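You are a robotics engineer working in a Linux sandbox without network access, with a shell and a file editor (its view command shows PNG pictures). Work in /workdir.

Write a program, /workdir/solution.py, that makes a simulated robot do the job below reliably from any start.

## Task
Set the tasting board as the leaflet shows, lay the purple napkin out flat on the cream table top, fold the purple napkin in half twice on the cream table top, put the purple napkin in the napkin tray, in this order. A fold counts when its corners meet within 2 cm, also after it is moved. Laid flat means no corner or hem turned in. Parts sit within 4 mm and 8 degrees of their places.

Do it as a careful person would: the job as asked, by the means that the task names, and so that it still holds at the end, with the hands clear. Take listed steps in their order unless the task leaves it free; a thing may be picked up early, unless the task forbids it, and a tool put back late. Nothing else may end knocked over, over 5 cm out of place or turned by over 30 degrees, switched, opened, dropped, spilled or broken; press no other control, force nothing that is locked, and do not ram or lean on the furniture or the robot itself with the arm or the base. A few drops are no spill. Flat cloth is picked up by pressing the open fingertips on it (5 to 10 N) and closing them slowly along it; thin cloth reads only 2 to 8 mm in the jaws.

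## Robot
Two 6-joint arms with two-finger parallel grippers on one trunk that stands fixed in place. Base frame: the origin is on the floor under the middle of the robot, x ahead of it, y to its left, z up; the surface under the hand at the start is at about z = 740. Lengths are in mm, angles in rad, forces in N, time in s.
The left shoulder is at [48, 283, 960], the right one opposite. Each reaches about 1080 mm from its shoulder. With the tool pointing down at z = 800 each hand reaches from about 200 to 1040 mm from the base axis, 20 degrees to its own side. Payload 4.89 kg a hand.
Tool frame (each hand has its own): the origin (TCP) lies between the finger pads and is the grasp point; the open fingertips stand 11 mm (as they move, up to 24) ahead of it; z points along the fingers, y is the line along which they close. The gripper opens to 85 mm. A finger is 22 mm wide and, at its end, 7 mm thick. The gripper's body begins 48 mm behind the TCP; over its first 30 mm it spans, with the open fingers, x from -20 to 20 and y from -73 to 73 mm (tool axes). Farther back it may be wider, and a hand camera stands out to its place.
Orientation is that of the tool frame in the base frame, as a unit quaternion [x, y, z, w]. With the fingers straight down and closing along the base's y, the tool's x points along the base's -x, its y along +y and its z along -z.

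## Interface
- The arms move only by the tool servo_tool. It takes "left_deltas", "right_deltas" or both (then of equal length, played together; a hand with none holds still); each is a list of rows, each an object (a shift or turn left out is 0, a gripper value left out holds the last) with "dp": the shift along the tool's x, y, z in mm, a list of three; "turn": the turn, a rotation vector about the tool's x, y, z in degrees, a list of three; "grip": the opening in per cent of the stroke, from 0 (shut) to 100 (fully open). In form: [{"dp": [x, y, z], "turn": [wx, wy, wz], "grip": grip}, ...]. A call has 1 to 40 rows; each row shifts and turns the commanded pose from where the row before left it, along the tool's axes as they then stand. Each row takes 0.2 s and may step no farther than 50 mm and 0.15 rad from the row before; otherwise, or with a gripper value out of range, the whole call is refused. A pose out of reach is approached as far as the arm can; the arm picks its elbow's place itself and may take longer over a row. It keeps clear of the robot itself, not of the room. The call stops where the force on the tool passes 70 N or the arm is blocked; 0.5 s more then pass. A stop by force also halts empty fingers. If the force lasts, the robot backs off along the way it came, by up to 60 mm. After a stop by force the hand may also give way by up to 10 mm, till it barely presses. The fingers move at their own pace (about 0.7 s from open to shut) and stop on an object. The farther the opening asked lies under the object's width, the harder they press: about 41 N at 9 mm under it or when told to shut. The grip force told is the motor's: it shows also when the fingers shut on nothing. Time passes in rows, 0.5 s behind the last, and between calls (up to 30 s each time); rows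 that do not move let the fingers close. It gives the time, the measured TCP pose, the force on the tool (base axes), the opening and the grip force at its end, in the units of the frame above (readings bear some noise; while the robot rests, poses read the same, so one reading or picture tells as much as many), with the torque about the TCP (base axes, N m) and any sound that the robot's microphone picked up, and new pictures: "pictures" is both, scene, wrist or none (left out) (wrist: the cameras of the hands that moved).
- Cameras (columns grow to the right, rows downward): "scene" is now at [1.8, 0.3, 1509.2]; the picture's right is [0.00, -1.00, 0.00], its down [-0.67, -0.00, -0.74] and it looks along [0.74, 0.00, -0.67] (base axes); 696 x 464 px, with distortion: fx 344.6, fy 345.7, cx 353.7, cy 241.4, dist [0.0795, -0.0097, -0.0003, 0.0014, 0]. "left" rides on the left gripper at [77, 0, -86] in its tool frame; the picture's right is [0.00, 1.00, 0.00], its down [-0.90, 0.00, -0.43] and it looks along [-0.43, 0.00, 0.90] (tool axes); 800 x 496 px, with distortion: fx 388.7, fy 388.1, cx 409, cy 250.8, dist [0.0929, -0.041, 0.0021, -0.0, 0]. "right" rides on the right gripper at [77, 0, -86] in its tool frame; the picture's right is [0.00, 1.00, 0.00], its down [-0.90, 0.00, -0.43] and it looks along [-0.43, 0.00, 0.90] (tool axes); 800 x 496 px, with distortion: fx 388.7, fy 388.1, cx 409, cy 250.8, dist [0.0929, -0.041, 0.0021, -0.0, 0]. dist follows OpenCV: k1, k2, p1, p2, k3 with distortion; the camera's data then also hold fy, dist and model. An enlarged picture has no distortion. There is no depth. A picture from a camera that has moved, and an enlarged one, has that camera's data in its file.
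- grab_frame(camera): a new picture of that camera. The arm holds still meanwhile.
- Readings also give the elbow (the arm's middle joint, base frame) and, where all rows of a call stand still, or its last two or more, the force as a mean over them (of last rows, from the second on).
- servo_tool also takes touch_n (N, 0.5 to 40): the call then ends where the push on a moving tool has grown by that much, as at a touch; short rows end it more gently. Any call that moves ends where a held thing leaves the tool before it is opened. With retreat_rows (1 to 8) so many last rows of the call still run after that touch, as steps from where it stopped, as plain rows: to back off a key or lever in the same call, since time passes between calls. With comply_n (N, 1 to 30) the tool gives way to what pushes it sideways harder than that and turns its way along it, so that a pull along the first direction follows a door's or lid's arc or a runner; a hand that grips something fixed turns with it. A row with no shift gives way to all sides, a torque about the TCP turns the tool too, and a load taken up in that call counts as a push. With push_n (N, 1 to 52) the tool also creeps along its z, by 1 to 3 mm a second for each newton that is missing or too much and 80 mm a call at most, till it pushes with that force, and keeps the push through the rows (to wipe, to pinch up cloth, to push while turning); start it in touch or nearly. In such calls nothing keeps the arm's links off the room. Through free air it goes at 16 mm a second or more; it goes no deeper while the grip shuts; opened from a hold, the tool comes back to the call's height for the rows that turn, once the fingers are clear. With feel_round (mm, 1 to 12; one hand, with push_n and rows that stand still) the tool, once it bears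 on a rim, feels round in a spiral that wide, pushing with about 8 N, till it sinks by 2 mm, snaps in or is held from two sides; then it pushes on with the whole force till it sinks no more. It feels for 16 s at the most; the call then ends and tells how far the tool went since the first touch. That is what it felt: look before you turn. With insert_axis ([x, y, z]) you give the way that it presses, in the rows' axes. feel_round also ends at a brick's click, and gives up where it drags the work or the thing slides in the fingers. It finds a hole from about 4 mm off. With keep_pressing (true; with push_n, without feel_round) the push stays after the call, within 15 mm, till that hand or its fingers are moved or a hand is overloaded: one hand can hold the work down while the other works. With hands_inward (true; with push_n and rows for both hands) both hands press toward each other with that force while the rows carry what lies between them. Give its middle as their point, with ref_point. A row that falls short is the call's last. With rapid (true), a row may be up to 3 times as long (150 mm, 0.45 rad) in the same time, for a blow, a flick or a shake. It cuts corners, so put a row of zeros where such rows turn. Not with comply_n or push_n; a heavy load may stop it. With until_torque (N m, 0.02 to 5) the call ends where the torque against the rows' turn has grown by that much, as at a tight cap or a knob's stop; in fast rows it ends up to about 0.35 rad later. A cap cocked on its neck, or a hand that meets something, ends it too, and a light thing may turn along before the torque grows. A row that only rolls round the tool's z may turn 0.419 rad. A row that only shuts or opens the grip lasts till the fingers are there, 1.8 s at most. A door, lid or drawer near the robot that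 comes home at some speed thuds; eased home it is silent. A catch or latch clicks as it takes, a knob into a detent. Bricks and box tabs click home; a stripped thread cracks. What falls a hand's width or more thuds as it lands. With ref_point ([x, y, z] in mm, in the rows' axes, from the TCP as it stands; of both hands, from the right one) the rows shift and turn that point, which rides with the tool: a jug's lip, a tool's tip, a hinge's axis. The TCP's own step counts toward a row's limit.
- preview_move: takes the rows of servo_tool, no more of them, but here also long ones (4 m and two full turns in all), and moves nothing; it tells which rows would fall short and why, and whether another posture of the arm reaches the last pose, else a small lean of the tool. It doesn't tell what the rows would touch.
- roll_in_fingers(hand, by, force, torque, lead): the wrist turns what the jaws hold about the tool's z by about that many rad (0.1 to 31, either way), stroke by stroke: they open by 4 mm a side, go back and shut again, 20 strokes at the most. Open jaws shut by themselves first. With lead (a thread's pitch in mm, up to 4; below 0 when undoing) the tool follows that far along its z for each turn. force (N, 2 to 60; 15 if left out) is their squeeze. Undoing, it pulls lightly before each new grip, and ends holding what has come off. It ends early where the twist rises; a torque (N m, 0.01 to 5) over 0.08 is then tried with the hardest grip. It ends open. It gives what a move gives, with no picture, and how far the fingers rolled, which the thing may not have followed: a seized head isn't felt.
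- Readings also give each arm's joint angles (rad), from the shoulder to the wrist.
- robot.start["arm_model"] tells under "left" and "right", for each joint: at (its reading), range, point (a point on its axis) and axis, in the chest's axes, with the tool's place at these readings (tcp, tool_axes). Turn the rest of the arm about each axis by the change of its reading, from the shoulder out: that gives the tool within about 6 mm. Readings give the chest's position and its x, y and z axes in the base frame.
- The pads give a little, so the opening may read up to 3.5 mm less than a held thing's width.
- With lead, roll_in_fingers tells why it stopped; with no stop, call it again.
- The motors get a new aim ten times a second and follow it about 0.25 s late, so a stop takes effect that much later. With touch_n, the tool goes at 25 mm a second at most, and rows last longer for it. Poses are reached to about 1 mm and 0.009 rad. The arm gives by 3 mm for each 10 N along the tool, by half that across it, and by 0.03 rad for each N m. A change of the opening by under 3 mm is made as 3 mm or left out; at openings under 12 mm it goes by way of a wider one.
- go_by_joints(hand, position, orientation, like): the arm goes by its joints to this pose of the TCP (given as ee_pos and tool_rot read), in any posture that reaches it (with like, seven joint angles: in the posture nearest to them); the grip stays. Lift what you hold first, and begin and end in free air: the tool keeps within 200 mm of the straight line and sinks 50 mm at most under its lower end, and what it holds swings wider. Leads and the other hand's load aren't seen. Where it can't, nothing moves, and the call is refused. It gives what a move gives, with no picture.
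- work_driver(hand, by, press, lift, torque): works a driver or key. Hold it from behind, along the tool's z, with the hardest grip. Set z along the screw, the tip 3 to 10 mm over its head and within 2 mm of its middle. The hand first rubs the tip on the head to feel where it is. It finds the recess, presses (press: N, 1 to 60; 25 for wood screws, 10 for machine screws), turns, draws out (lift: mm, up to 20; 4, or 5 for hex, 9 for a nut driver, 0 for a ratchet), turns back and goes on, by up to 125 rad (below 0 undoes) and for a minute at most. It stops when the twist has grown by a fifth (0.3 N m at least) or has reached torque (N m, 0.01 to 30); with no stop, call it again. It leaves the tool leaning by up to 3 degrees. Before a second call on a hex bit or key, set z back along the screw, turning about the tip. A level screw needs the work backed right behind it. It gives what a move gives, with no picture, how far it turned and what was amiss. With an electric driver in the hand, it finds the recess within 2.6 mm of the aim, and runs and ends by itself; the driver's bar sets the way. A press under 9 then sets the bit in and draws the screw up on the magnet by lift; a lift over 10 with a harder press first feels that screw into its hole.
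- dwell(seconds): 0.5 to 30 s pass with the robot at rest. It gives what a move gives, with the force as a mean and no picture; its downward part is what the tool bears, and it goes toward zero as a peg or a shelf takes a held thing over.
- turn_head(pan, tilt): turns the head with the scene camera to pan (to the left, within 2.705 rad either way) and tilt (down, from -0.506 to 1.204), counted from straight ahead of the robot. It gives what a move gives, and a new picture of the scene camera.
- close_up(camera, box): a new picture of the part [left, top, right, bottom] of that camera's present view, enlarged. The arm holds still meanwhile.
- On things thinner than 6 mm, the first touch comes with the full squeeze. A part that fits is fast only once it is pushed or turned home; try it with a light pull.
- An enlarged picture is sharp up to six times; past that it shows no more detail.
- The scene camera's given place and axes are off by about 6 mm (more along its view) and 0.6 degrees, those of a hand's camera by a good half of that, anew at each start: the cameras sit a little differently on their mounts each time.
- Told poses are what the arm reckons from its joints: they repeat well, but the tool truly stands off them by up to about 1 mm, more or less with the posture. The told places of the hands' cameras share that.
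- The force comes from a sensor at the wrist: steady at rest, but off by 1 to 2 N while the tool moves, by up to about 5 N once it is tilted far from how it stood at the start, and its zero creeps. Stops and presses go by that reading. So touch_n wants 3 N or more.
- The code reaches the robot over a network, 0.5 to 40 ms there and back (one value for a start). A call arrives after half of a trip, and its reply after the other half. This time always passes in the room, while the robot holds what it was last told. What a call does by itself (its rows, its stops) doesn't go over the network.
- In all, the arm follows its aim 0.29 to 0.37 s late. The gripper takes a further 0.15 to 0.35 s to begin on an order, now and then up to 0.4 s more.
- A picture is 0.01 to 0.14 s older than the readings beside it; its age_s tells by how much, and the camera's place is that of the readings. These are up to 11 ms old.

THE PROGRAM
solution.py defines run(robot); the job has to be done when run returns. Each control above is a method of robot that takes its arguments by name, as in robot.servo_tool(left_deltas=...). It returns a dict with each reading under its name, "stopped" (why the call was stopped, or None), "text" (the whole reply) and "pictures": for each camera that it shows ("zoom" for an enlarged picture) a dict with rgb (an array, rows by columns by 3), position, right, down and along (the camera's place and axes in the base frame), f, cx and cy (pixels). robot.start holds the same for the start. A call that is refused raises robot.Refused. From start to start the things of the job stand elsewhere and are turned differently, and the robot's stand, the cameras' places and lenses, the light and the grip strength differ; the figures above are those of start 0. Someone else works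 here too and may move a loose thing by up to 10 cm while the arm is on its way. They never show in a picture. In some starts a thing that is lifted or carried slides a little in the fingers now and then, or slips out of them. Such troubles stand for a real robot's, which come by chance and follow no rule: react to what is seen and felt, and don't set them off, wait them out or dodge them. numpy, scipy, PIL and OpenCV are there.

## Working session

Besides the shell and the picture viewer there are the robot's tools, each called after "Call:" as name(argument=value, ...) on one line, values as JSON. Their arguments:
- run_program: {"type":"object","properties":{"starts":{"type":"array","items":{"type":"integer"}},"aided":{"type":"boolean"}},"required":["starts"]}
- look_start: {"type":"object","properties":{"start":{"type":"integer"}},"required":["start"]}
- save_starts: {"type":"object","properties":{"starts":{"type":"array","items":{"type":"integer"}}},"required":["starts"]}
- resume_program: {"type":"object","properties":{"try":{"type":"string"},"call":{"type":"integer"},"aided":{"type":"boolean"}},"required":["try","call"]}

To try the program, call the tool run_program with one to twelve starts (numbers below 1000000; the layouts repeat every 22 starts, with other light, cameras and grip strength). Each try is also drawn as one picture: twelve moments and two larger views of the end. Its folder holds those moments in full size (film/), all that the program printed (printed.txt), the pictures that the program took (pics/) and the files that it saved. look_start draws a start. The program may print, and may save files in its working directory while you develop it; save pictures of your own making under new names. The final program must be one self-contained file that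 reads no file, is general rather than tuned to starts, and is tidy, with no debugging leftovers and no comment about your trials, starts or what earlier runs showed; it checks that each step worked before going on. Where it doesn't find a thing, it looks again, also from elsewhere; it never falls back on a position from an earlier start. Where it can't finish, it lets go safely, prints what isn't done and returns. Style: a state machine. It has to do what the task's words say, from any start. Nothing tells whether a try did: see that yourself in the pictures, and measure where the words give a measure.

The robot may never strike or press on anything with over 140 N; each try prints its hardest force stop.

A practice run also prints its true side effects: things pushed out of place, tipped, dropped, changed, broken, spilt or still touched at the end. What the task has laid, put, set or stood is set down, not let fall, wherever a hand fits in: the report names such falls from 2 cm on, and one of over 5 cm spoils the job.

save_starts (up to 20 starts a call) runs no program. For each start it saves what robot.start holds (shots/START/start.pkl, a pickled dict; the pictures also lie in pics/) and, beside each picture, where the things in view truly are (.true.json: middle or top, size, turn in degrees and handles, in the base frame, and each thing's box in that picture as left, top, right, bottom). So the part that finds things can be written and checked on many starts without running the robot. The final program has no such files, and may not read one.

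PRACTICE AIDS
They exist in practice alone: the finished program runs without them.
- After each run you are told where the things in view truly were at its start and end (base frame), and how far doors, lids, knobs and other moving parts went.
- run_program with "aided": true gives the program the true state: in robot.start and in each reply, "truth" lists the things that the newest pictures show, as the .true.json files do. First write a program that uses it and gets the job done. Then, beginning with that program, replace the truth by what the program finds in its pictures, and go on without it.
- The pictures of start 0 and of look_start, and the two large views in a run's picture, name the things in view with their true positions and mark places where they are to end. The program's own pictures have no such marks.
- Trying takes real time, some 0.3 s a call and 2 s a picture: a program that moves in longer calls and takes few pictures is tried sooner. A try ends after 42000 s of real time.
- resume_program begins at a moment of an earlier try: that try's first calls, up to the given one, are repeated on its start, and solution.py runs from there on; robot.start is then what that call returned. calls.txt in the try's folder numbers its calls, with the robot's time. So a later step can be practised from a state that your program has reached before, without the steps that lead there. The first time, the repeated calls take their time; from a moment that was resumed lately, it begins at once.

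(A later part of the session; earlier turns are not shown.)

```bash
cd /workdir; cat src/g_cloth.py src/z_run.py; cat dev/dbg.py dev/x5.py dev/ed.py dev/runs.py
```

```text
# ------------------------------------------------------------------ handling cloth

class Fingers:
    """What the hands do with cloth. Where both hands are named, they work together.

    Cloth is moved over the table under the fingertips, and picked up where it overhangs the table's edge.
    """

    TIP_BACK = 3.0                        # the fingertips shut this far in front of the table's edge

    def __init__(self, arms):
        self.arms = arms

    def shove(self, paths, opening, push=9):
        """Press the fingertips on the cloth at the first pose of each path and slide it through the others."""
        arms, z = self.arms, TABLE + 10 - TIP_AHEAD + fingers_ahead(opening)
        arms.travel({hand: path[0].at(z=z + 30) for hand, path in paths.items()}, grip=opening)
        arms.follow({hand: [path[0].at(z=z)] for hand, path in paths.items()}, step=12)
        arms.servo({hand: [{}] * 4 for hand in paths}, push_n=push)
        arms.sunk = dict.fromkeys(HANDS, 0.0)
        arms.follow({hand: [pose.at(z=arms.pose(hand).tip[2]) for pose in path[1:] + path[-1:]]
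                     for hand, path in paths.items()}, step=12, push_n=push)
        self.rise(paths)

    def rise(self, hands):
        """Lift the hands off the cloth; a stop as the cloth leaves the fingertips is no reason to stay."""
        for _ in range(3):
            poses = {hand: self.arms.pose(hand) for hand in hands}
            if self.arms.follow({hand: [pose.at(z=pose.tip[2] + up) for up in (12, 60)] for hand, pose in poses.items()}, step=20):
                return

    def scoop(self, front, ys, top):
        """Take the overhanging cloth between a finger that rises from below and one that stays at the height top."""
        def pose(hand, x, z, opening):
            lean = 65 - max(SIDE[hand] * ys[hand] - 240, 0) / 10
            return hand_pose(np.array([front + x + np.cos(np.radians(lean)) * opening / 2, ys[hand]]),
                             TABLE + z + np.sin(np.radians(lean)) * opening / 2, -90 * SIDE[hand], (lean, 0))

        def go(way, opening, step):
            return self.arms.follow({hand: [pose(hand, x, z, opening) for x, z in way] for hand in ys}, step, opening)

        wide, narrow, x = top - TABLE + 32, max(top - TABLE + 4, 14), -self.TIP_BACK
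        self.arms.travel({hand: pose(hand, -10, 110, wide) for hand in ys}, grip=wide)
        go([(-52, 30), (-48, -32), (-16, -32)], wide, 35)
        go([(x - 1, -32)], wide, 6)
        for z, share in ((-20, 0.3), (-10, 0.7), (-1, 1.0)):
            go([(x - 1, z)], wide + (narrow - wide) * share, 5)
        go([(x, 4)] * 5, 0, 5)
        for _ in range(2):
            if max(self.arms.width(hand) for hand in ys) > 8:
                self.arms.servo({hand: [{"grip": 0}] for hand in ys})
        return self.holding(ys)

    def holding(self, hands):
        return all(0.8 < self.arms.width(hand) < 9 for hand in hands)

    def lead(self, paths, step):
        """Move the held cloth; tells whether every hand still has it."""
        paths = {hand: [within_reach(hand, pose) for pose in path] for hand, path in paths.items()}
        return self.arms.follow(paths, step) and self.holding(paths)

    def let_go(self, hands, way, sweep=12):
        """Open the fingers and draw them off the cloth's edge, which they brush out along the way."""
        poses = {hand: self.arms.pose(hand) for hand in hands}

        def drawn(steps):
            return {hand: [within_reach(hand, pose.at(pose.tip[:2] + way * ahead, pose.tip[2] + up)) for ahead, up in steps]
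                    for hand, pose in poses.items()}

        self.arms.follow(drawn([(8, 2)] * 4), grip=22)
        self.arms.follow(drawn([(8 + sweep, 3), (22 + sweep, 30), (22 + sweep, 75)]), step=10)


def work_place(front, lane):
    """The part of the table over which the napkin is spread, turned and folded."""
    return Block(np.array([front + 160, lane, 0]), (320, 290), 22, TABLE)


def room_beside(place, pose, size):
    return gap(placed(traced(rectangle(size), 10), pose), place.pose, place.size).min() - place.radius


def plan_room(scene):
    """The y of the napkin's work place, and the shift that takes the empty sign holder out of it."""
    front, options = scene.table[0] - TABLE_SIZE[0] / 2, []
    shifts = sorted((np.array([x, y, 0.0]) for x, y in product(range(0, 61, 20), range(0, -241, -10))), key=length)
    outline = raised(placed(traced(rectangle(HOLDER_SIZE), 15), scene.holder), TABLE)
    others = scene.blocks("holder", "napkin")
    shifts = [shift for shift in shifts if not shift.any() or (
        min(clearance(outline + shift * share, others) for share in (0.5, 1)) > 8
        and gap(outline + shift, scene.table, TABLE_SIZE).max() < -10
        and overreach("right", hand_pose(scene.holder + shift, TABLE + 45)) < -15)]
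    for lane in range(-170, 171, 5):
        place = work_place(front, lane)
        room = min(room_beside(place, scene.tray, TRAY_SIZE), room_beside(place, scene.board, BOARD_SIZE) - 40)
        shift = min(shifts, key=lambda shift: length(shift) + 50 * max(8 - room_beside(place, scene.holder + shift, HOLDER_SIZE), 0))
        room = min(room, room_beside(place, scene.holder + shift, HOLDER_SIZE))
        options.append((0.2 * abs(lane) + 0.3 * length(shift) + 40 * shift.any() + 50 * max(4 - room, 0) - min(room, 25), lane, shift))
    return min(options, key=lambda option: option[0])[1:]


class NapkinWork:
    """The states that spread, fold and stow the napkin. Each returns the next state."""

    OVERHANG, INSET = 22.0, 17.0          # of the edge that is picked up; of the fingers from its ends
    HALF = NAPKIN / 2

    def make_room(self):
        self.count("make room for the napkin", 6)
        scene = self.scene
        scene.lane, shift = plan_room(scene)
        log("LANE", scene.lane, shift) #DBG
        if shift.any() and room_beside(work_place(scene.table[0] - TABLE_SIZE[0] / 2, scene.lane), scene.holder, HOLDER_SIZE) < 2:
            if self.holder_home is None:
                self.holder_home = scene.holder
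            self.move_holder(scene.holder + shift)
            return self.make_room
        self.arms.park("right")
        scene.see_front()
        return self.inspect

    def move_holder(self, goal):
        """Slide the empty sign holder by its rails, and see where it has come to."""
        arms, scene = self.arms, self.scene
        arms.park("left")
        arms.travel({"right": within_reach("right", hand_pose(scene.holder[:2], TABLE + 160))}, grip=STROKE)
        if scene.see_holder("right"):
            start = scene.holder
            grip = self.best_grip(start[:2], HOLDER_FLOOR + 2, [nearest(start[2], -90), nearest(start[2], 90)], 36, "holder")
            arms.travel({"right": grip.at(z=grip.tip[2] + 20)}, grip=36)
            if arms.move("right", grip, touch_n=6):
                arms.grip("right", 0)
            if arms.holds("right", 11, 21):
                turn = wrap(goal[2] - start[2], 180)
                self.lead([within_reach("right", hand_pose(goal[:2], grip.tip[2], grip.yaw + turn, turned(grip.lean, turn)))], 12)
                scene.holder = goal
            self.let_go(36, 25)
            arms.travel({"right": within_reach("right", hand_pose(scene.holder[:2], TABLE + 160))}, grip=STROKE)
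            if scene.see_holder("right"):
                return
        scene.survey()

    # -- spreading

    def inspect(self):
        """See how the napkin lies, and choose what brings it nearer to lying flat."""
        self.count("lay the napkin flat", 10)
        self.done -= {SPREAD, FOLD}
        self.outline = self.scene.see_napkin()
        self.sheet, hem = four_sided(self.outline), near_hem(self.outline)
        log("SHEET", self.sheet.depths, self.sheet.widths, self.sheet.lack, self.sheet.bulge, "hem", hem[0], hem[-1], len(hem)) #DBG
        if self.outline[:, 0].min() < self.scene.front + 2:
            return self.draw_back
        if self.sheet.misfit(NAPKIN, NAPKIN) < 12 and self.sheet.lack < 9 and self.sheet.bulge < 10:
            self.done.add(SPREAD)
            return self.fold_once
        chord = hem[0] - hem[-1]
        if chord[1] > NAPKIN - 14 - 25 * max(self.tries["straighten"] - 1, 0) and abs(chord[0]) < 50:
            return self.lay_out
        return self.straighten_hem

    def draw_back(self):
        """Draw cloth that hangs over the edge back onto the table."""
        inner = cv2.minAreaRect(np.float32(self.outline))
        sheet, shift = self.sheet, np.array([35.0, 0])
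        if sheet.widths.min() > 250 and sheet.depths.min() > 200:
            shift[0] = np.clip(self.scene.front + NAPKIN + 12 - sheet.far[:, 0].min(), 15, 70)
            self.slide(sheet, shift, 0.0, lead=-55)
        else:
            pose = hand_pose(np.maximum(inner[0], [self.scene.front + 40, -np.inf]), TABLE, -90)
            self.fingers.shove({"left": [pose, pose.at(pose.tip[:2] + shift)]}, 50)
        return self.inspect

    def straighten_hem(self):
        """Draw the two near corners apart and toward the table's edge."""
        self.tries["straighten"] += 1
        scene, hem = self.scene, near_hem(self.outline)
        left, right = (tip + 13 * inward(self.outline, tip) for tip in hem[[0, -1]])
        middle, spacing, turn = (left + right) / 2, length(left - right), heading(left - right) - 90
        paths = {hand: [] for hand in HANDS}
        for share, hand in product(np.linspace(0, 1, 7), HANDS):
            early, late = min(2 * share, 1), share ** 2
            centre = middle + (np.array([scene.front + 36, scene.lane]) - middle) * [late, early]
            place = centre + turned(LEFT, turn * (1 - late)) * SIDE[hand] * (spacing + (NAPKIN - 10 - spacing) * early) / 2
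            place[0] = max(place[0], scene.front + (20 if share else 0))
            paths[hand].append(hand_pose(place, TABLE, turn * (1 - late) - 90 * SIDE[hand]))
        self.fingers.shove(paths, VARIANT["open"], VARIANT["push"])
        return self.inspect

    def lay_out(self):
        """Lift the napkin by its near hem and draw it over the table's edge until it lies spread."""
        self.tries["straighten"] = 0
        scene, fingers, hem = self.scene, self.fingers, near_hem(self.outline)
        half = min(length(hem[0] - hem[-1]), NAPKIN) / 2 - VARIANT["inset"]
        spots = {"left": hem[int(VARIANT["inset"])], "right": hem[-int(VARIANT["inset"])]}
        ys = {hand: scene.lane + SIDE[hand] * half for hand in HANDS}
        fingers.shove({hand: [hand_pose(place + [48, -8 * SIDE[hand]], TABLE, -90 * SIDE[hand])
                              for place in (spots[hand], np.array([scene.front - self.OVERHANG - 2, ys[hand]]))]
                       for hand in HANDS}, VARIANT["open"])
        held = fingers.scoop(scene.front, ys, TABLE + 8)
        debug_hands("scooped") #DBG
        if not held:
            return self.put_down
        end = NAPKIN + 12 - self.OVERHANG + fingers.TIP_BACK
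        for way, step in ((((-3, 40, 60), (0, 170, 30), (-15, 325, 0), (-45, 325, 0), (-45, 140, 0)), 30),
                          (((30, 60, -10), (end - 40, 22, -10), (end, 6, -10)), 18)):
            if not fingers.lead({hand: [hand_pose((scene.front + x, ys[hand]), TABLE + z, -90 * SIDE[hand], (lean, 0))
                                        for x, z, lean in way] for hand in HANDS}, step):
                return self.put_down
            debug_hands("lay") #DBG
        fingers.let_go(HANDS, AHEAD, VARIANT["sweep"])
        return self.inspect

    def put_down(self):
        """A hand has missed or lost the cloth: lay what is still held on the table and start anew."""
        arms, scene = self.arms, self.scene
        poses = {hand: arms.pose(hand) for hand in HANDS}
        if max(pose.tip[2] for pose in poses.values()) < TABLE + 15:
            self.fingers.let_go(HANDS, -AHEAD)
            return self.inspect
        holders = [hand for hand in HANDS if self.fingers.holding([hand])]
        arms.park(*(hand for hand in HANDS if hand not in holders))
        if holders:
            self.fingers.lead({hand: [hand_pose((scene.front + x, poses[hand].tip[1]), z, poses[hand].yaw)
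                                      for x, z in ((150, max(poses[hand].tip[2], TABLE + 150)), (300, TABLE + 10))]
                               for hand in holders}, 18)
            self.fingers.let_go(holders, AHEAD)
        return self.inspect

    # -- folding

    def slide(self, sheet, shift, turn, lead=0.0):
        """Move the napkin as a whole: turn it about its middle and shift it."""
        across, deep = unit(sheet.near[0] - sheet.near[1]), unit(sheet.far.mean(0) - sheet.near.mean(0))
        if max(sheet.widths.mean(), sheet.depths.mean()) < 220:
            holds = {"left": hand_pose(sheet.centre, TABLE, heading(deep))}
        else:
            way = across if sheet.widths.mean() > 220 else deep
            holds = {hand: hand_pose(sheet.centre - lead * deep + SIDE[hand] * 95 * way, TABLE, heading(way) - 90 - 90 * SIDE[hand])
                     for hand in HANDS}
        shares = np.linspace(0, 1, int(abs(turn) / 10) + 2)
        self.fingers.shove({hand: [hand_pose(sheet.centre + shift * share + turned(pose.tip[:2] - sheet.centre, turn * share),
                                             TABLE, pose.yaw + turn * share) for share in shares]
                            for hand, pose in holds.items()}, 70)

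    def bring_to_edge(self, overhang):
        """Slide the napkin until its near side overhangs the table's edge; gives it as it then lies, or None."""
        scene, sheet = self.scene, self.sheet
        depths, width = sheet.depths, sheet.widths.mean()
        for _ in range(5):
            turn = 90 - heading(sheet.near[0] - sheet.near[1])
            middle = sheet.centre + turned(sheet.near.mean(0) - sheet.centre, turn)
            shift = np.array([scene.front - overhang, scene.lane]) - middle
            log("EDGE", shift, turn) #DBG
            if abs(sheet.near[:, 0] - scene.front + overhang).max() < 4.5 and abs(shift[1]) < 15:
                return sheet
            self.slide(sheet, shift + 2 * unit(shift), turn, 55 * (min(width, depths.mean()) > 220))
            seen = four_sided(scene.see_napkin())
            if abs(seen.widths[0] - width) > 20 or abs(seen.depths - depths).max() > 45:
                return None
            near = seen.far + unit(seen.near - seen.far) * depths[:, None]
            sheet = seen._replace(corners=np.array([seen.far[0], *near, seen.far[1]]))
        return None

    ARC = ((0.05, 0.09), (0.25, 0.36), (0.45, 0.45), (0.62, 0.38), (0.74, 0.28), (0.88, 0.135), (0.97, 0.045), (1.0, 0.0))

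    def fold(self, layers):
        """Lay the near side onto the far side; tells whether the hands got it there."""
        scene, fingers = self.scene, self.fingers
        sheet = self.bring_to_edge(self.OVERHANG)
        if sheet is None:
            return False
        half = max(sheet.widths[1] / 2 - self.INSET, 58)
        ys = {hand: sheet.near[:, 1].mean() + SIDE[hand] * half for hand in HANDS}
        held = fingers.scoop(scene.front, ys, TABLE + 2 + 4 * layers)
        debug_hands("scooped") #DBG
        paths = {}
        for hand, near, far in zip(HANDS, sheet.near, sheet.far):
            start = self.arms.pose(hand)
            way = far + (start.tip[:2] - near) * [-1, 1] + [VARIANT["lead"], 0] - start.tip[:2]
            paths[hand] = [hand_pose(start.tip[:2] + way * share, TABLE + 2 + 4 * layers + way[0] * height, start.yaw,
                                     start.lean + (np.array([-15, 0]) - start.lean) * min(share / 0.74, 1))
                           for share, height in self.ARC]
        if not (held and fingers.lead(paths, 16)):
            return False
        debug_hands("over") #DBG
        fingers.let_go(HANDS, AHEAD, 0)
        return True

    def fold_once(self):
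        self.count("fold the napkin", 6)
        if not self.fold(1):
            return self.put_down
        sheet = self.sheet = four_sided(self.scene.see_napkin())
        log("STRIP", sheet.depths, sheet.widths, sheet.lack, sheet.bulge) #DBG
        if sheet.misfit(self.HALF, NAPKIN) > 25:
            raise Stuck("the first fold is askew")
        return self.turn_strip

    def turn_strip(self):
        scene, sheet = self.scene, self.sheet
        self.slide(sheet, np.array([scene.front + self.HALF + 18, scene.lane]) - sheet.centre, -heading(sheet.near[0] - sheet.near[1]))
        sheet = self.sheet = four_sided(scene.see_napkin())
        log("TURNED", sheet.depths, sheet.widths, sheet.lack, sheet.bulge) #DBG
        return self.fold_again

    def fold_again(self):
        if not self.fold(2):
            raise Stuck("the second fold has failed")
        sheet = self.sheet = four_sided(self.scene.see_napkin())
        log("QUARTER", sheet.depths, sheet.widths, sheet.lack, sheet.bulge) #DBG
        if sheet.misfit(self.HALF, self.HALF) > 25:
            raise Stuck("the second fold is askew")
        self.done.add(FOLD)
        return self.stow

    # -- into the tray

    def stow(self):
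        """Carry the folded napkin by its last crease and lay it in the tray."""
        self.count("put the napkin in the tray", 4)
        arms, scene, fingers = self.arms, self.scene, self.fingers
        sheet = self.bring_to_edge(self.OVERHANG + 6)
        if sheet is None or not fingers.scoop(scene.front, {"left": sheet.near[:, 1].mean()}, TABLE + 25):
            raise Stuck("the folded napkin cannot be picked up")

        def over_tray(ahead, z, lean):
            way = nearest(scene.tray[2], 180, 90)
            return hand_pose(scene.tray[:2] + along(way) * ahead, TRAY_FLOOR + z, way - 270, -lean * along(way))

        start = arms.pose("left")
        lift = [hand_pose(start.tip[:2] + [x, 0], TABLE + z, -90, (lean, 0)) for x, z, lean in ((25, 50, 55), (90, 160, 20), (100, 190, 10))]
        held = fingers.lead({"left": lift + [over_tray(0, 190, 10)]}, 18)
        log("TRAY", scene.see_tray("left"), scene.tray) #DBG
        way = ((-150, 185, 10), (-150, 120, 15), (-85, 55, 25), (0, 30, 30), (50, 9, 30))
        if not (held and fingers.lead({"left": [over_tray(*step) for step in way]}, 14)):
            raise Stuck("the folded napkin has slipped")
        fingers.let_go(["left"], along(nearest(scene.tray[2], 180, 90)), 8)
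        return self.check_tray

    def check_tray(self):
        scene = self.scene
        outline = scene.see_napkin(scene.tray[:2], TRAY_FLOOR + 5)
        sheet = four_sided(outline)
        log("STOWED", sheet.depths, sheet.widths, sheet.lack, sheet.bulge, local(sheet.centre, scene.tray), gap(outline, scene.tray, TRAY_SIZE).max()) #DBG
        self.done.add(STOW)
        return self.tidy_up

    def tidy_up(self):
        if self.holder_home is not None and length(self.scene.holder[:2] - self.holder_home[:2]) > 15:
            self.count("put the sign holder back", 4)
            self.move_holder(self.holder_home)
            return self.tidy_up
        return None


class Job(BoardWork, NapkinWork):
    """The state machine's memory."""

    def __init__(self, robot):
        self.arms = Arms(robot)
        self.scene, self.fingers = Scene(self.arms), Fingers(self.arms)
        self.orders = self.outline = self.sheet = self.holder_home = None
        self.done, self.tries = set(), Counter()

    def count(self, aim, most):
        """Count a try at something, and give up after too many."""
        self.tries[aim] += 1
        if self.tries[aim] > most:
            raise Stuck("could not " + aim)

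    def withdraw(self):
        """Set down whatever is held, and take the hands out of the way."""
        arms = self.arms
        for hand in HANDS:
            if arms.holds(hand, 0.8, STROKE):
                now = arms.pose(hand)
                arms.move(hand, now.at(z=TABLE + 6), touch_n=5)
                self.let_go(min(arms.width(hand) + 20, STROKE), 50, hand)
        arms.park(*HANDS)


def run(robot):
    job = Job(robot)
    state = job.survey
    state = debug_start(job, state) #DBG
    try:
        while state:
            log("STATE", state.__name__) #DBG
            state = state()
    except (Stuck, robot.Refused) as reason:
        print("Stopped:", reason)
    job.withdraw()
    undone = [step for step in STEPS if step not in job.done]
    print("Not done: " + "; ".join(undone) if undone else "All done.")
    debug_end(job) #DBG


# ---- debugging harness (not part of the final program)
import time, pickle, traceback
np.set_printoptions(precision=1, suppress=True, linewidth=200)
LOG=open('log.txt','w'); T0=time.time()
def log(*a): print(*[np.round(x,2) if isinstance(x,float) else x for x in a],file=LOG,flush=True)
class Spy:
    def __init__(s,robot):
        s.r=robot; s.start=robot.start; s.Refused=robot.Refused; s.n=0; s.rec=[]; s.truth={}; s.note('start',{},robot.start)
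    def note(s,name,kw,L):
        T=L.get('truth') or []
        if T:
            s.now=T
            for nm in set(t['name'] for t in T):
                new=[t for t in T if t['name']==nm]
                s.truth[nm]=new
        if L.get('pictures'): s.rec.append(dict(n=s.n,cams=list(L['pictures']),**{k:v for k,v in L.items() if k not in('pictures','text','arm_model')}))
        if name in('servo_tool','dwell'):
            hs=[h for h in HANDS if h+'_deltas' in kw] or HANDS
            log(' #%d t%.1f w%.0f'%(s.n,L['time_s'],time.time()-T0),*['%s%s F%s w%.1f g%.0f'%(h[0],L[h+'_ee_pos'],L[h+'_force'],L[h+'_grip_width'],L[h+'_grasp_force']) for h in hs],*[k for k in kw if 'deltas' not in k],(L['stopped'] or '')[:70],*[l[:140] for l in L['text'].split('\n') if any(w in l for w in('reach','clear of','short','sound','thud','click'))])
        elif name!='start': log(' #%d'%s.n,name,kw.get('camera',''))
    def __getattr__(s,name):
        f=getattr(s.r,name)
        def g(**kw):
            s.n+=1; L=f(**kw)
            s.note(name,kw,L)
            return L
        return g
_Arms=Arms
class Arms(_Arms):
    def __init__(s,robot):
        global SPY
        SPY=Spy(robot); _Arms.__init__(s,SPY)
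def tr(name,key='centre'): return [t for t in SPY.truth.get(name,[]) if key in t]
def trpose(t): return np.array([*t['centre'][:2],t['yaw']],float)
def I(a): return np.round(a).astype(int).tolist()
VARIANT=dict(open=0,push=9,inset=22,sweep=12,lead=0)
def debug_napkin(outline,tag='look'):
    for t in getattr(SPY,'now',[]):
        if t['name']=='purple napkin': log('   NAP',tag,I(t['own_corners']),t['lies_open'],t['top_z'])
def debug_hands(tag):
    SPY.grab_frame(camera='scene'); debug_napkin(None,tag)
def debug_start(job,state): return state
def debug_end(job):
    pickle.dump(SPY.rec,open('rec.pkl','wb')); log('END',time.time()-T0)
_run=run
def run(robot):
    try: _run(robot)
    except Exception:
        log(traceback.format_exc()); print(traceback.format_exc()[-600:]); debug_end(None)

def debug_start(job,state):
    k=int(round(SPY.start['pictures']['scene']['f']*10))
    VARIANT.update(open=(0,16)[k%2],inset=(20,28)[k//2%2],sweep=(4,22)[k//4%2]); log('VAR',VARIANT); print(*VARIANT.values())
    return state
def sub(f,a,b,n=1):
    f='/workdir/'+f; s=open(f).read(); assert a in s,(f,a); open(f,'w').write(s.replace(a,b,n))
def between(f,a,b,new):
    f='/workdir/'+f; s=open(f).read(); i=s.index(a); j=s.index(b,i) if b else len(s); open(f,'w').write(s[:i]+new+s[j:])
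import sys,pickle,json,time,glob,os
exec(''.join(open('/workdir/src/'+f).read() for f in('a_head.py','b_see.py','c_find.py','d_arm.py')))
np.set_printoptions(precision=1,suppress=True,linewidth=200)
def pic(path):
    d=json.load(open(path+'.json')); d['rgb']=cv2.imread(path+'.png')[:,:,::-1].copy(); return d
def load(run):
    run='/workdir/runs/'+run
    R=pickle.load(open(run+'/rec.pkl','rb')); files=sorted(glob.glob(run+'/pics/*.png'),key=lambda f:int(os.path.basename(f).split('_')[0]))
    groups={}
    for f in files: groups.setdefault(int(os.path.basename(f).split('_')[0]),[]).append(f[:-4])
    G=[groups[k] for k in sorted(groups)]
    assert len(G)==len(R),(len(G),len(R))
    out=[]
    for r,g in zip(R,G):
        for f in g: out.append(dict(r,cam=f.split('_')[-1],file=f))
    return out
def rot(r): return Rotation.from_quat(r[r['cam']+'_tool_rot'])
def draw(view,items,k=1):
    im=np.uint8(np.clip(view.rgb[...,::-1]*200,0,255)).copy(); im[view.hidden>0]//=2; im=cv2.resize(im,None,fx=k,fy=k,interpolation=cv2.INTER_CUBIC)
    for shapes,pose in items:
      if pose is None: continue
      pose=np.r_[pose,0]
      for s in shapes:
        p,t=silhouette(view,placed(s,pose[:3]),3)
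        for q in (view.pixels(p)+.5)*k-.5: cv2.circle(im,tuple(np.int32(np.round(q)).tolist()),0,(0,255,0),-1)
    return im
def errv(T,name,p,per=360):
    if p is None: return None
    c=[t for t in T if t['name']==name and 'centre' in t]
    if not c: return None
    t=min(c,key=lambda t:length(np.array(t['centre'][:2])-p[:2]))
    return np.r_[p[:2]-t['centre'][:2],[wrap(p[2]-t['yaw'],per)] if len(p)>2 else []]
RUNS=['018_start0']+sorted(os.path.basename(f) for f in glob.glob('/workdir/runs/019_*'))
```

```bash
cd /workdir; ls runs | tail -20; for s in 0 24 47 271 221 70 94 31 142 168; do echo "== $s"; grep -E "^(SIGN|strip|CUP|STATE (set|check|surv))" runs/023_start$s/log.txt | tr '\n' '|' | sed 's/STATE /\n/g' | cut -c1-900; echo; done | head -120
```

```text
021_start17
021_start171
021_start193
021_start215
021_start39
021_start61
021_start83
022_start17
023_start0
023_start142
023_start168
023_start191
023_start221
023_start24
023_start271
023_start31
023_start41
023_start47
023_start70
023_start94
== 0

survey|
set_sign|strip [ 0.1 -0.6] 0.73|strip [ 0.9 -0.1] 0.83|SIGN stand -0.2 way [ 7.4 -7.6] sunk 10.3 off [-0.   0.1]|
set_sign|strip [-1.   0.2] 0.79|strip [-2.1  0. ] 0.41|SIGN stand 0.0 way [ 8.8 -7.9] sunk 0.0 off [ 0.4 -0.1]|strip [-0.8  0.2] 0.81|strip [-2.2 -0.1] 0.39|SIGN stand 0.2 way [ 8.8 -8.1] sunk 0.0 off [-0.6  0. ]|strip [-0.8  0.2] 0.79|strip [-2.2  0.2] 0.39|SIGN stand 0.1 way [ 8.2 -7.6] sunk -0.2 off [0.7 0.1]|strip [-1.   0.1] 0.77|strip [-2.7 -0.1] 0.39|SIGN stand 0.0 way [ 9.5 -8. ] sunk -0.1 off [-0.3  0.1]|strip [-1.   0.2] 0.77|strip [-1.9 -0.1] 0.41|SIGN stand 0.0 way [ 8.8 -6.4] sunk -0.1 off [0.2 0.1]|strip [-0.9  0.2] 0.81|strip [-2.5  0.1] 0.39|SIGN stand 0.1 way [ 8.9 -8.1] sunk 0.2 off [ 0.9 -0. ]|strip [-0.9  0.2] 0.81|strip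 [-2.   0.2] 0.39|SIGN stand 0.0 way [ 7.6 -7.3] sunk -0.2 off [0.5 0.2]|strip [-1.   0.1] 0.79|strip [-2.4 -0.1] 0.39|SIGN stand 0.0 way [ 9.9 -7.1] sunk -0.1 off [-0.6  0.4]|

== 24

survey|
set_sign|strip [ 0.7 -1.4] 0.79|strip [-1.3  0.3] 0.57|SIGN stand -0.2 way [10.  6.] sunk 0.3 off [0.4 0.1]|strip [ 1.  -1.5] 0.79|strip [-1.1 -0.1] 0.48|SIGN stand -0.3 way [10.   5.5] sunk 0.1 off [-0.  -0.1]|strip [-0.2 -1.2] 0.81|strip [0.6 0.6] 0.83|SIGN stand -0.5 way [7.3 5.8] sunk 10.1 off [-0.5  0.2]|
set_sign|strip [1. 0.] 0.6|strip [-1.4  0.4] 0.48|SIGN stand -0.1 way [10.1  7.3] sunk 0.1 off [0.3 0.9]|strip [0.1 0.1] 0.79|strip [-2.   0.5] 0.43|SIGN stand -0.5 way [8.9 7.6] sunk -0.2 off [0.2 0.4]|strip [ 1.2 -0.2] 0.77|strip [-1.   0.5] 0.48|SIGN stand -0.4 way [10.7  7.2] sunk -0.1 off [ 0.4 -0. ]|strip [ 0.  -0.2] 0.81|strip [-1.1  0.4] 0.46|SIGN stand -0.2 way [8.3 6.2] sunk 0.9 off [-0.2  0.2]|strip [ 0.  -0.2] 0.79|strip [-1.4  0.4] 0.46|SIGN stand -0.3 way [8.9 6.3] sunk 0.1 off [ 0.3 -0.3]|strip [ 0.1 -0.1] 0.81|strip [-1.5  0.7] 0.43|SIGN stand -0.4 way [8.9 7.5] sunk -0.1 off [0.1 0.8]|strip [-0.  -0.2] 0.77|strip [-1.9  0.1] 0.43|SIGN stand -0.4 way [10.1  7. ] sunk 0.1 off [-0.1 -0.2]|strip [ 1.2 -0.1] 0.73|strip [-1.   0.5] 0.48|SIGN stand -0.5 way [8.9 6.9] sunk 0.8 off [-0.4  0.2]|

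== 47

survey|
set_sign|strip [ 1.1 -1.8] 0.79|strip [-0.1  0.4] 0.83|SIGN stand -0.4 way [6.7 6.6] sunk 0.6 off [-0.4  0.2]|strip [ 1.2 -1.9] 0.77|strip [0.7 0.1] 0.74|SIGN stand -0.1 way [6.5 7.1] sunk 10.4 off [0.1 0.3]|
set_sign|strip [ 0.9 -0.5] 0.79|strip [-2.  -0.4] 0.33|SIGN stand 0.0 way [8.7 8.8] sunk -0.0 off [ 0.3 -0.1]|strip [ 0.9 -0.7] 0.79|strip [-1.4 -0.3] 0.33|SIGN stand -0.1 way [8.7 8.2] sunk 0.0 off [-0.6 -0.3]|strip [ 0.9 -0.9] 0.65|strip [-2.  -0.4] 0.33|SIGN stand -0.1 way [9.1 8.9] sunk 0.0 off [-0.5 -0.2]|strip [-0.3 -1.1] 0.79|strip [-2.2 -0.4] 0.33|SIGN stand 0.0 way [7. 8.] sunk 0.2 off [-0.5  0.9]|strip [ 1.  -0.8] 0.77|strip [-1.6 -0.3] 0.33|SIGN stand 0.0 way [9.  6.8] sunk -0.0 off [0.1 0.4]|strip [ 1.1 -0.7] 0.77|strip [-1.9 -0.3] 0.33|SIGN stand 0.0 way [8.3 9.7] sunk 0.2 off [-0.1  0.1]|strip [ 1.2 -0.5] 0.73|strip [-1.5 -0.3] 0.33|SIGN stand 0.0 way [9.7 9.1] sunk 0.1 off [0.1 0.2]|strip [ 1.  -0.7] 0.75|strip [-1.1 -0.2] 0.33|SIGN stand -0.2 way [7.3 8.8] sunk -0.4 off [-0.5  0.4]|

== 271

survey|
set_sign|strip [ 0.7 -1.6] 0.73|strip [0.4 0.2] 0.83|SIGN stand -0.1 way [7.7 5.5] sunk -0.1 off [0.4 0.2]|strip [ 0.5 -2. ] 0.6|strip [0.1 0.1] 0.83|SIGN stand -0.3 way [7.8 5.9] sunk 0.1 off [-0.1  0. ]|strip [ 0.3 -1.7] 0.77|strip [-2.4  0.5] 0.41|SIGN stand -0.1 way [10.8  5.3] sunk 0.0 off [0.1 0.1]|strip [ 0.3 -1.7] 0.62|strip [-2.8  0.4] 0.41|SIGN stand -0.2 way [9.5 5. ] sunk -0.2 off [-0.2  0. ]|strip [ 0.5 -2. ] 0.58|strip [0.3 0.1] 0.83|SIGN stand -0.2 way [7.8 4.6] sunk 9.8 off [-0.   0.3]|
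set_sign|strip [ 0.7 -0.3] 0.69|strip [-1.8  0.4] 0.41|SIGN stand -0.4 way [10.1  6.8] sunk -0.1 off [0.1 0.1]|strip [ 0.8 -0.5] 0.75|strip [-2.1  0.1] 0.41|SIGN stand -0.5 way [10.2  7.2] sunk -0.1 off [ 0.1 -0.3]|strip [-0.6 -0.5] 0.81|strip [-2.5  0.3] 0.41|SIGN stand -0.4 way [9.7 6.5] sunk 0.1 off [-0.1  0.1]|strip [ 0.6 -0.3] 0.75|strip [-2.   0.6] 0.41|SIGN stand -0.4 way [9.6 7.5] sunk 0.1 off [-0.3 -0.5]|strip [-0.8 -0.6] 0.79|strip [-2.7  0.3] 0.41|SIGN stand -0.6 way [9.  6.5] sunk -0.2 off [-0.   0.6]|strip [ 0.5 -0.7] 0.48|strip [-2.2  0.1] 0.41|SIGN stand -0.5 way [10.2  6.9] sunk -0.1 off [-0.4 -0.3]|strip [ 0.5 -0.7] 0.52|strip [-2.4  0.2] 0.41|SIGN stand -0.6 way [11.4  7.2] sunk -0.2 off [0.3 0.2]|strip [ 0.7 -0.5] 0.65|strip [-2.1  0.5] 0.41|SIGN stand -0.7 way [9.  6.5] sunk -0.2 off [-0.3 -0.8]|

== 221

survey|
set_sign|strip [-0.2  0.9] 0.56|strip [-0.3 -1.2] 0.61|SIGN stand -0.3 way [-6.4 10.7] sunk 0.9 off [0.1 0.1]|strip [-0.7  1.1] 0.6|strip [-0.3 -2.1] 0.54|SIGN stand -0.1 way [-6.6 11.1] sunk 10.1 off [ 0.4 -0.1]|
set_sign|strip [-0.4  0.3] 0.48|strip [-1.5 -0.4] 0.43|SIGN stand 0.7 way [-5.1  9.7] sunk 10.1 off [0.2 0.1]|
set_sign|strip [-0.7  0.5] 0.54|strip [ 1.7 -2.4] 0.45|SIGN stand -0.6 way [-8.1 11.1] sunk 0.1 off [ 0.6 -0. ]|strip [-0.3  0.5] 0.58|strip [-0.4 -1.9] 0.65|SIGN stand -0.5 way [-6.4 10.8] sunk 10.2 off [ 0.  -0.1]|
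set_sign|strip [-0.7 -0.7] 0.6|strip [1.2 0.1] 0.76|SIGN stand -0.1 way [-8.6  7.9] sunk 0.1 off [-0.2 -0.1]|strip [-0.9 -0.7] 0.6|strip [1.7 0.3] 0.5|SIGN stand -0.3 way [-8.7  7.6] sunk 0.0 off [-0.2  0.1]|strip [-1.1 -0.8] 0.58|strip [-1.1  1. ] 0.43|SIGN stand 0.0 way [-5.5  6.6] sunk 10.1 off [-0.4  0.4]|
set_cup|CUP short 8.7|
set_cup|CUP short 0.7|
set_cup|CUP short -0.3|
set_cup|CUP short 0.0|
check_board|

== 70

survey|
survey|
survey|
survey|
set_sign|strip [ 0.3 -0.8] 0.81|strip [-1.5  0.5] 0.52|SIGN stand -0.6 way [ 8.9 -8.7] sunk 0.5 off [-0.4  0.2]|strip [ 0.4 -0.8] 0.81|strip [-0.7  0.5] 0.54|SIGN stand -0.8 way [ 8.9 -7.9] sunk 0.6 off [0.2 0.3]|strip [ 0.4 -0.7] 0.81|strip [0.8 0.4] 0.5|SIGN stand -0.7 way [ 6.  -8.1] sunk 1.1 off [ 0.7 -0.4]|strip [-0.7 -0.9] 0.81|strip [0.6 0.2] 0.54|SIGN stand -0.9 way [ 7.2 -8.7] sunk 9.7 off [-0.1  0.1]|
set_sign|strip [ 0.4 -0.5] 0.73|strip [-0.4 -0.3] 0.39|SIGN stand -0.5 way [ 8.9 -7.1] sunk 9.7 off [0.3 0. ]|
set_sign|strip [ 0.5 -0.2] 0.81|strip [-1.9  0.3] 0.43|SIGN stand -0.2 way [ 9.1 -8. ] sunk 0.2 off [-0.   0.5]|strip [ 0.3 -0.4] 0.81|strip [-1.   0.5] 0.52|SIGN stand -0.5 way [ 8.6 -8.5] sunk 1.0 off [0.2 0.3]|strip [ 0.3 -0.5] 0.81|strip [-0.7  0.4] 0.54|SIGN stand -0.4 way [ 7.9 -8.8] sunk 10.1 off [ 0.1 -0.2]|
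set_sign|strip [ 0.3 -0.1] 0.81|strip [ 0.8 -1.8] 0.7|SIGN stand -0.8 way [ 6.8 -6.1] sunk 10.0 off [ 0.3 -0.8]|
set_cup|CUP short 8.2|
set_cup|
survey|
set_cup|CUP short 0.6|
set_cup|
survey|
set_cup|
survey|
set_cup|CUP short 0.5|
set_cup|CUP short 8.9|
check_board|

== 94

survey|
set_sign|strip [1.3 1.1] 0.75|strip [-0.4 -1.9] 0.57|SIGN stand 0.1 way [-5.5 10.8] sunk 9.8 off [ 0.5 -0. ]|
set_sign|strip [0.6 0.2] 0.73|strip [-0.1 -1.7] 0.48|SIGN stand -0.3 way [-7.2  9.4] sunk 10.1 off [-0.1  0.1]|
set_sign|
survey|
set_sign|strip [1.2 0.3] 0.77|strip [-0.8 -1.3] 0.65|SIGN stand 6.4 way [-5.5  9.5] sunk 9.8 off [0.  0.4]|
set_sign|strip [ 0.9 -1.7] 0.71|strip [0.1 0.7] 0.46|SIGN stand 23.8 way [-6.4  5. ] sunk 10.0 off [ 0.5 -0.2]|
set_cup|CUP short 0.7|
set_cup|CUP short 10.7|
set_cup|CUP short 0.2|
set_cup|CUP short 8.0|
check_board|

== 31

survey|
set_sign|strip [-0.8 -0.7] 0.79|strip [-2.1  0.5] 0.48|SIGN stand 5.3 way [ 8.8 -8.4] sunk 0.5 off [-0.1  0.3]|strip [-0.4 -0.6] 0.77|strip [0.6 0.8] 0.65|SIGN stand 5.1 way [ 6.6 -9.2] sunk 10.0 off [-0.2  0.5]|
set_sign|strip [-0.4  0.2] 0.81|strip [-2.   0.6] 0.43|SIGN stand -0.5 way [ 8.8 -7.6] sunk 0.1 off [ 0.6 -0.1]|strip [-0.4  0.1] 0.75|strip [-1.9  0.2] 0.43|SIGN stand -0.6 way [ 8.8 -7.6] sunk 0.6 off [-0.6 -0.1]|strip [-0.2  0.3] 0.77|strip [-1.6  0.5] 0.39|SIGN stand -0.5 way [ 8.2 -7.1] sunk 9.9 off [-0.1 -0.1]|
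set_sign|strip [-0.6 -0. ] 0.65|strip [-0.3  0.6] 0.83|SIGN stand 0.7 way [ 6.5 -8. ] sunk 10.2 off [0.6 0.1]|
set_sign|strip [-0.4  1.7] 0.73|strip [-1.8  1.1] 0.48|SIGN stand 2.0 way [ 8.7 -6.8] sunk -0.0 off [-0.5 -0.7]|strip [-0.7  1.5] 0.79|strip [-2.3  0.9] 0.48|SIGN stand 1.8 way [ 8.7 -7.6] sunk -0.4 off [ 0.5 -0.2]|strip [-0.6  1.7] 0.79|strip [-1.7  1.1] 0.48|SIGN stand 2.0 way [ 8.1 -6.9] sunk 1.2 off [-0.1 -0.4]|strip [-0.6  1.7] 0.71|strip [-2.   0.8] 0.46|SIGN stand 1.9 way [ 9.4 -6.2] sunk 0.0 off [0.2 0.1]|strip [-0.5  1.6] 0.79|strip [-1.7  1.1] 0.46|SIGN stand 2.0 way [ 8.7 -5.9] sunk 0.7 off [-0.3 -0.3]|strip [-0.5  1.5] 0.81|strip [-1.8  1.2] 0.5|SIGN stand 1.8 way [ 8.7 -8.1] sunk 0.8 off [-0.3 -0.3]|strip [-0.6  1.7] 0.77|strip [-2.2  1.4] 0.5|SIGN stand 1.8 way [ 7.6 -7.5] sunk 10.0 off [ 0.4 -0.4]|
set_cup|CUP short 1.6|
set_cup|
survey|
set_cup|
survey|
set_cup|CUP short 0.3|
set_cup|
survey|
set_cup|CUP short -0.6|
set_cup|CUP short 0.2|
check_board|

== 142

survey|
set_sign|strip [-0.4  1. ] 0.54|strip [ 0.5 -0.1] 0.5|SIGN stand 0.0 way [-8.4  8.6] sunk 10.0 off [0.1 0.2]|
set_sign|strip [-0.7  0.6] 0.48|strip [ 0.3 -1. ] 0.67|SIGN stand -1.0 way [-9.2  9. ] sunk 9.9 off [0.4 0.1]|
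set_sign|strip [-0.3  0.6] 0.67|strip [ 1.6 -0.2] 0.52|SIGN stand 4.2 way [-9.9  8.4] sunk 0.3 off [0.  0.1]|strip [1.8 0.6] 0.79|strip [ 0.6 -0.1] 0.5|SIGN stand 4.0 way [-6.4  8. ] sunk 0.7 off [-0.2 -0.4]|strip [-0.5  0.6] 0.6|strip [ 0.5 -0.1] 0.5|SIGN stand 4.0 way [-7.8  8.3] sunk 10.0 off [0.1 0.6]|
set_sign|strip [-0.5 -1. ] 0.56|strip [ 1.7 -1.8] 0.74|SIGN stand 5.0 way [-9.8  8.4] sunk 0.3 off [ 0.3 -0.2]|strip [-0.5 -1. ] 0.56|strip [ 1.9 -1.7] 0.5|SIGN stand 5.0 way [-9.7  8.3] sunk 0.3 off [ 0.3 -0.2]|strip [-0.3 -1.1] 0.58|strip [ 2.3 -2.3] 0.54|SIGN stand 4.7 way [-9.3  8.6] sunk -0.1 off [-0.   0.8]|strip [-0.4 -1. ] 0.52|strip [ 1.6 -1.8] 0.74|SIGN stand 4.4 way [-10.5   8.5] sunk -0.3 off [-0.2  0.2]|strip [-0.5 -0.9] 0.54|strip [ 1.6 -2. ] 0.57|SIGN stand 4.6 way [-10.    7.5] sunk -0.1 off [-0.3 -0.3]|strip [-0.5 -1. ] 0.48|strip [ 1.9 -2.1] 0.48|SIGN stand 4.6 way [-9.7  9. ] sunk 0.3 off [0.  0.3]|strip [-0.4 -1.2] 0.52|strip [ 1.7 -2. ] 0.7|SIGN stand 4.5 way [-8.7  8.6] sunk 10.1 off [0.3 0. ]|
set_cup|CUP short 9.4|
set_cup|CUP short 9.7|
set_cup|CUP short 0.8|
set_cup|CUP short -0.3|
check_board|

== 168

survey|
set_sign|strip [ 0.6 -1.3] 0.81|strip [-0.9  1.3] 0.54|SIGN stand -0.2 way [9.  4.3] sunk 0.7 off [-0.1  0.1]|strip [ 0.5 -1.3] 0.77|strip [-0.4  1.1] 0.54|SIGN stand -0.3 way [8.9 4.9] sunk 10.1 off [0.1 0.3]|
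set_sign|strip [-0.3 -0. ] 0.81|strip [0.6 1. ] 0.46|SIGN stand 0.1 way [6.5 6.2] sunk 10.1 off [ 0.4 -0.7]|
set_sign|strip [ 0.3 -0.2] 0.79|strip [-0.8  0.8] 0.59|SIGN stand 0.5 way [8.5 6.5] sunk 0.5 off [-0.4  0.6]|strip [ 0.4 -0.4] 0.81|strip [-0.5  0.4] 0.52|SIGN stand 0.5 way [8.6 6.5] sunk 10.1 off [ 0.  -0.3]|
set_sign|strip [-0.1  0.2] 0.75|strip [0.8 0.3] 0.67|SIGN stand 0.6 way [6.5 7.3] sunk 10.1 off [-0.7 -0.4]|
set_cup|CUP short 0.5|
set_cup|CUP short -0.6|
set_cup|CUP short 0.4|
set_cup|CUP short 8.0|
check_board|
```

```bash
cd /workdir; grep -n -B12 -A6 "CUP short 8" runs/023_start221/log.txt runs/023_start168/log.txt | cut -c1-220; ls runs/023_start0/pics | head -60 | tr '\n' ' '
```

```text
runs/023_start221/log.txt-222- #141 t262.5 w739 r[662.8, -340.8, 893.7] F[0.5, -0.1, -0.1] w85.1 g0 pictures 
runs/023_start221/log.txt-223-cupscore red 0.4945538
runs/023_start221/log.txt-224-cup Fit(pose=array([ 662.5, -341.2,    0. ]), support=np.float64(0.9166666666666666), count=np.int64(48))
runs/023_start221/log.txt-225- #142 t264.1 w742 r[662.6, -341.5, 806.1] F[0.2, -0.1, -0.4] w66.5 g0 
runs/023_start221/log.txt-226- #143 t266.0 w748 r[662.1, -341.0, 776.3] F[0.3, 0.0, 0.5] w66.5 g0 touch_n 
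runs/023_start221/log.txt-227- #144 t267.5 w753 r[662.1, -340.9, 776.5] F[0.3, -0.1, -0.1] w46.7 g17 
runs/023_start221/log.txt-228- #145 t269.6 w759 r[661.9, -340.5, 840.1] F[0.3, -0.4, -1.2] w46.7 g16 
runs/023_start221/log.txt-229- #146 t273.1 w770 r[743.7, -604.7, 871.1] F[0.5, 0.4, -1.1] w46.7 g16 
runs/023_start221/log.txt-230- #147 t274.0 w774 r[743.8, -604.5, 871.1] F[0.3, 0.7, -0.9] w46.7 g16 pictures 
runs/023_start221/log.txt-231-board Fit(pose=array([ 751.1, -491.5,   79.9]), support=np.float64(0.8371335504885994), count=np.int64(307))
runs/023_start221/log.txt-232- #148 t275.5 w779 r[743.6, -604.7, 820.1] F[0.5, 0.1, -0.6] w46.7 g16 
runs/023_start221/log.txt-233- #149 t278.3 w786 r[743.6, -604.2, 796.7] F[0.7, 0.8, -0.5] w46.7 g16 touch_n stopped in row 11 (right hand): the force on the tool changed by as mu
runs/023_start221/log.txt:234:CUP short 8.7
runs/023_start221/log.txt-235- #150 t279.6 w790 r[743.5, -604.3, 796.8] F[0.5, 0.0, -0.5] w60.4 g0 
runs/023_start221/log.txt-236- #151 t280.9 w792 r[743.4, -604.5, 837.7] F[0.1, 0.0, -1.0] w60.4 g0 
runs/023_start221/log.txt-237-STATE next_on_board
runs/023_start221/log.txt-238-STATE set_cup
runs/023_start221/log.txt-239- #152 t283.2 w797 r[669.3, -421.8, 894.3] F[0.6, -0.7, -0.6] w85.1 g0 
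runs/023_start221/log.txt-240- #153 t284.1 w801 r[669.2, -421.6, 894.3] F[0.7, -0.5, -0.6] w85.1 g0 pictures 
--
runs/023_start168/log.txt-239- #152 t271.4 w747 r[601.8, -297.5, 893.8] F[-0.1, -0.3, 0.5] w85.1 g0 pictures 
runs/023_start168/log.txt-240-cupscore yellow 0.79052734
runs/023_start168/log.txt-241-cup Fit(pose=array([ 600.2, -295.4,    0. ]), support=np.float64(0.7708333333333334), count=np.int64(48))
runs/023_start168/log.txt-242- #153 t272.9 w750 r[599.8, -295.4, 806.1] F[-0.2, 0.0, 0.2] w66.3 g0 
runs/023_start168/log.txt-243- #154 t274.7 w755 r[600.4, -295.1, 775.5] F[-0.3, -0.1, 0.7] w66.3 g0 touch_n 
runs/023_start168/log.txt-244- #155 t276.1 w760 r[600.4, -295.2, 775.7] F[-0.2, -0.1, 0.8] w47.5 g18 
runs/023_start168/log.txt-245- #156 t277.8 w764 r[600.3, -295.1, 822.1] F[0.0, 0.2, -0.9] w47.5 g18 
runs/023_start168/log.txt-246- #157 t281.6 w774 r[631.4, -617.7, 871.8] F[0.1, 0.1, -0.2] w47.5 g18 
runs/023_start168/log.txt-247- #158 t282.4 w778 r[631.4, -617.5, 871.8] F[-0.2, -0.1, -0.3] w47.5 g18 pictures 
runs/023_start168/log.txt-248-board Fit(pose=array([ 642.8, -504.9,  269.7]), support=np.float64(0.8271604938271605), count=np.int64(162))
runs/023_start168/log.txt-249- #159 t283.9 w781 r[630.6, -617.6, 819.9] F[-0.4, -0.5, 0.1] w47.5 g18 
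runs/023_start168/log.txt-250- #160 t286.6 w788 r[630.2, -616.6, 796.0] F[-0.3, 1.2, 0.6] w47.5 g18 touch_n stopped in row 11 (right hand): the force on the tool changed by as mu
runs/023_start168/log.txt:251:CUP short 8.0
runs/023_start168/log.txt-252- #161 t287.8 w790 r[630.1, -617.7, 795.8] F[0.0, 0.0, 0.7] w60.1 g0 
runs/023_start168/log.txt-253- #162 t289.0 w793 r[630.5, -617.6, 837.3] F[0.0, -0.3, 0.2] w60.1 g0 
runs/023_start168/log.txt-254-STATE next_on_board
runs/023_start168/log.txt-255-STATE check_board
runs/023_start168/log.txt-256- #163 t291.3 w797 r[560.8, -470.0, 1024.3] F[-0.4, -0.2, 0.4] w60.1 g0 
runs/023_start168/log.txt-257- #164 t292.9 w801 l[660.4, 469.6, 1053.4] F[-0.4, -0.8, 0.6] w85.1 g0 
000_left.json 000_left.png 000_right.json 000_right.png 000_scene.json 000_scene.png 003_left.json 003_left.png 006_left.json 006_left.png 008_left.json 008_left.png 011_left.json 011_left.png 015_right.json 015_right.png 017_right.json 017_right.png 020_right.json 020_right.png 022_right.json 022_right.png 025_scene.json 025_scene.png 026_zoom.json 026_zoom.png 027_zoom.json 027_zoom.png 029_right.json 029_right.png 044_left.json 044_left.png 055_left.json 055_left.png 059_right.json 059_right.png 072_right.json 072_right.png 075_right.json 075_right.png 084_right.json 084_right.png 087_right.json 087_right.png 096_right.json 096_right.png 105_right.json 105_right.png 108_right.json 108_right.png 116_right.json 116_right.png 124_right.json 124_right.png 132_right.json 132_right.png 140_right.json 140_right.png 147_right.json 147_right.png 
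```

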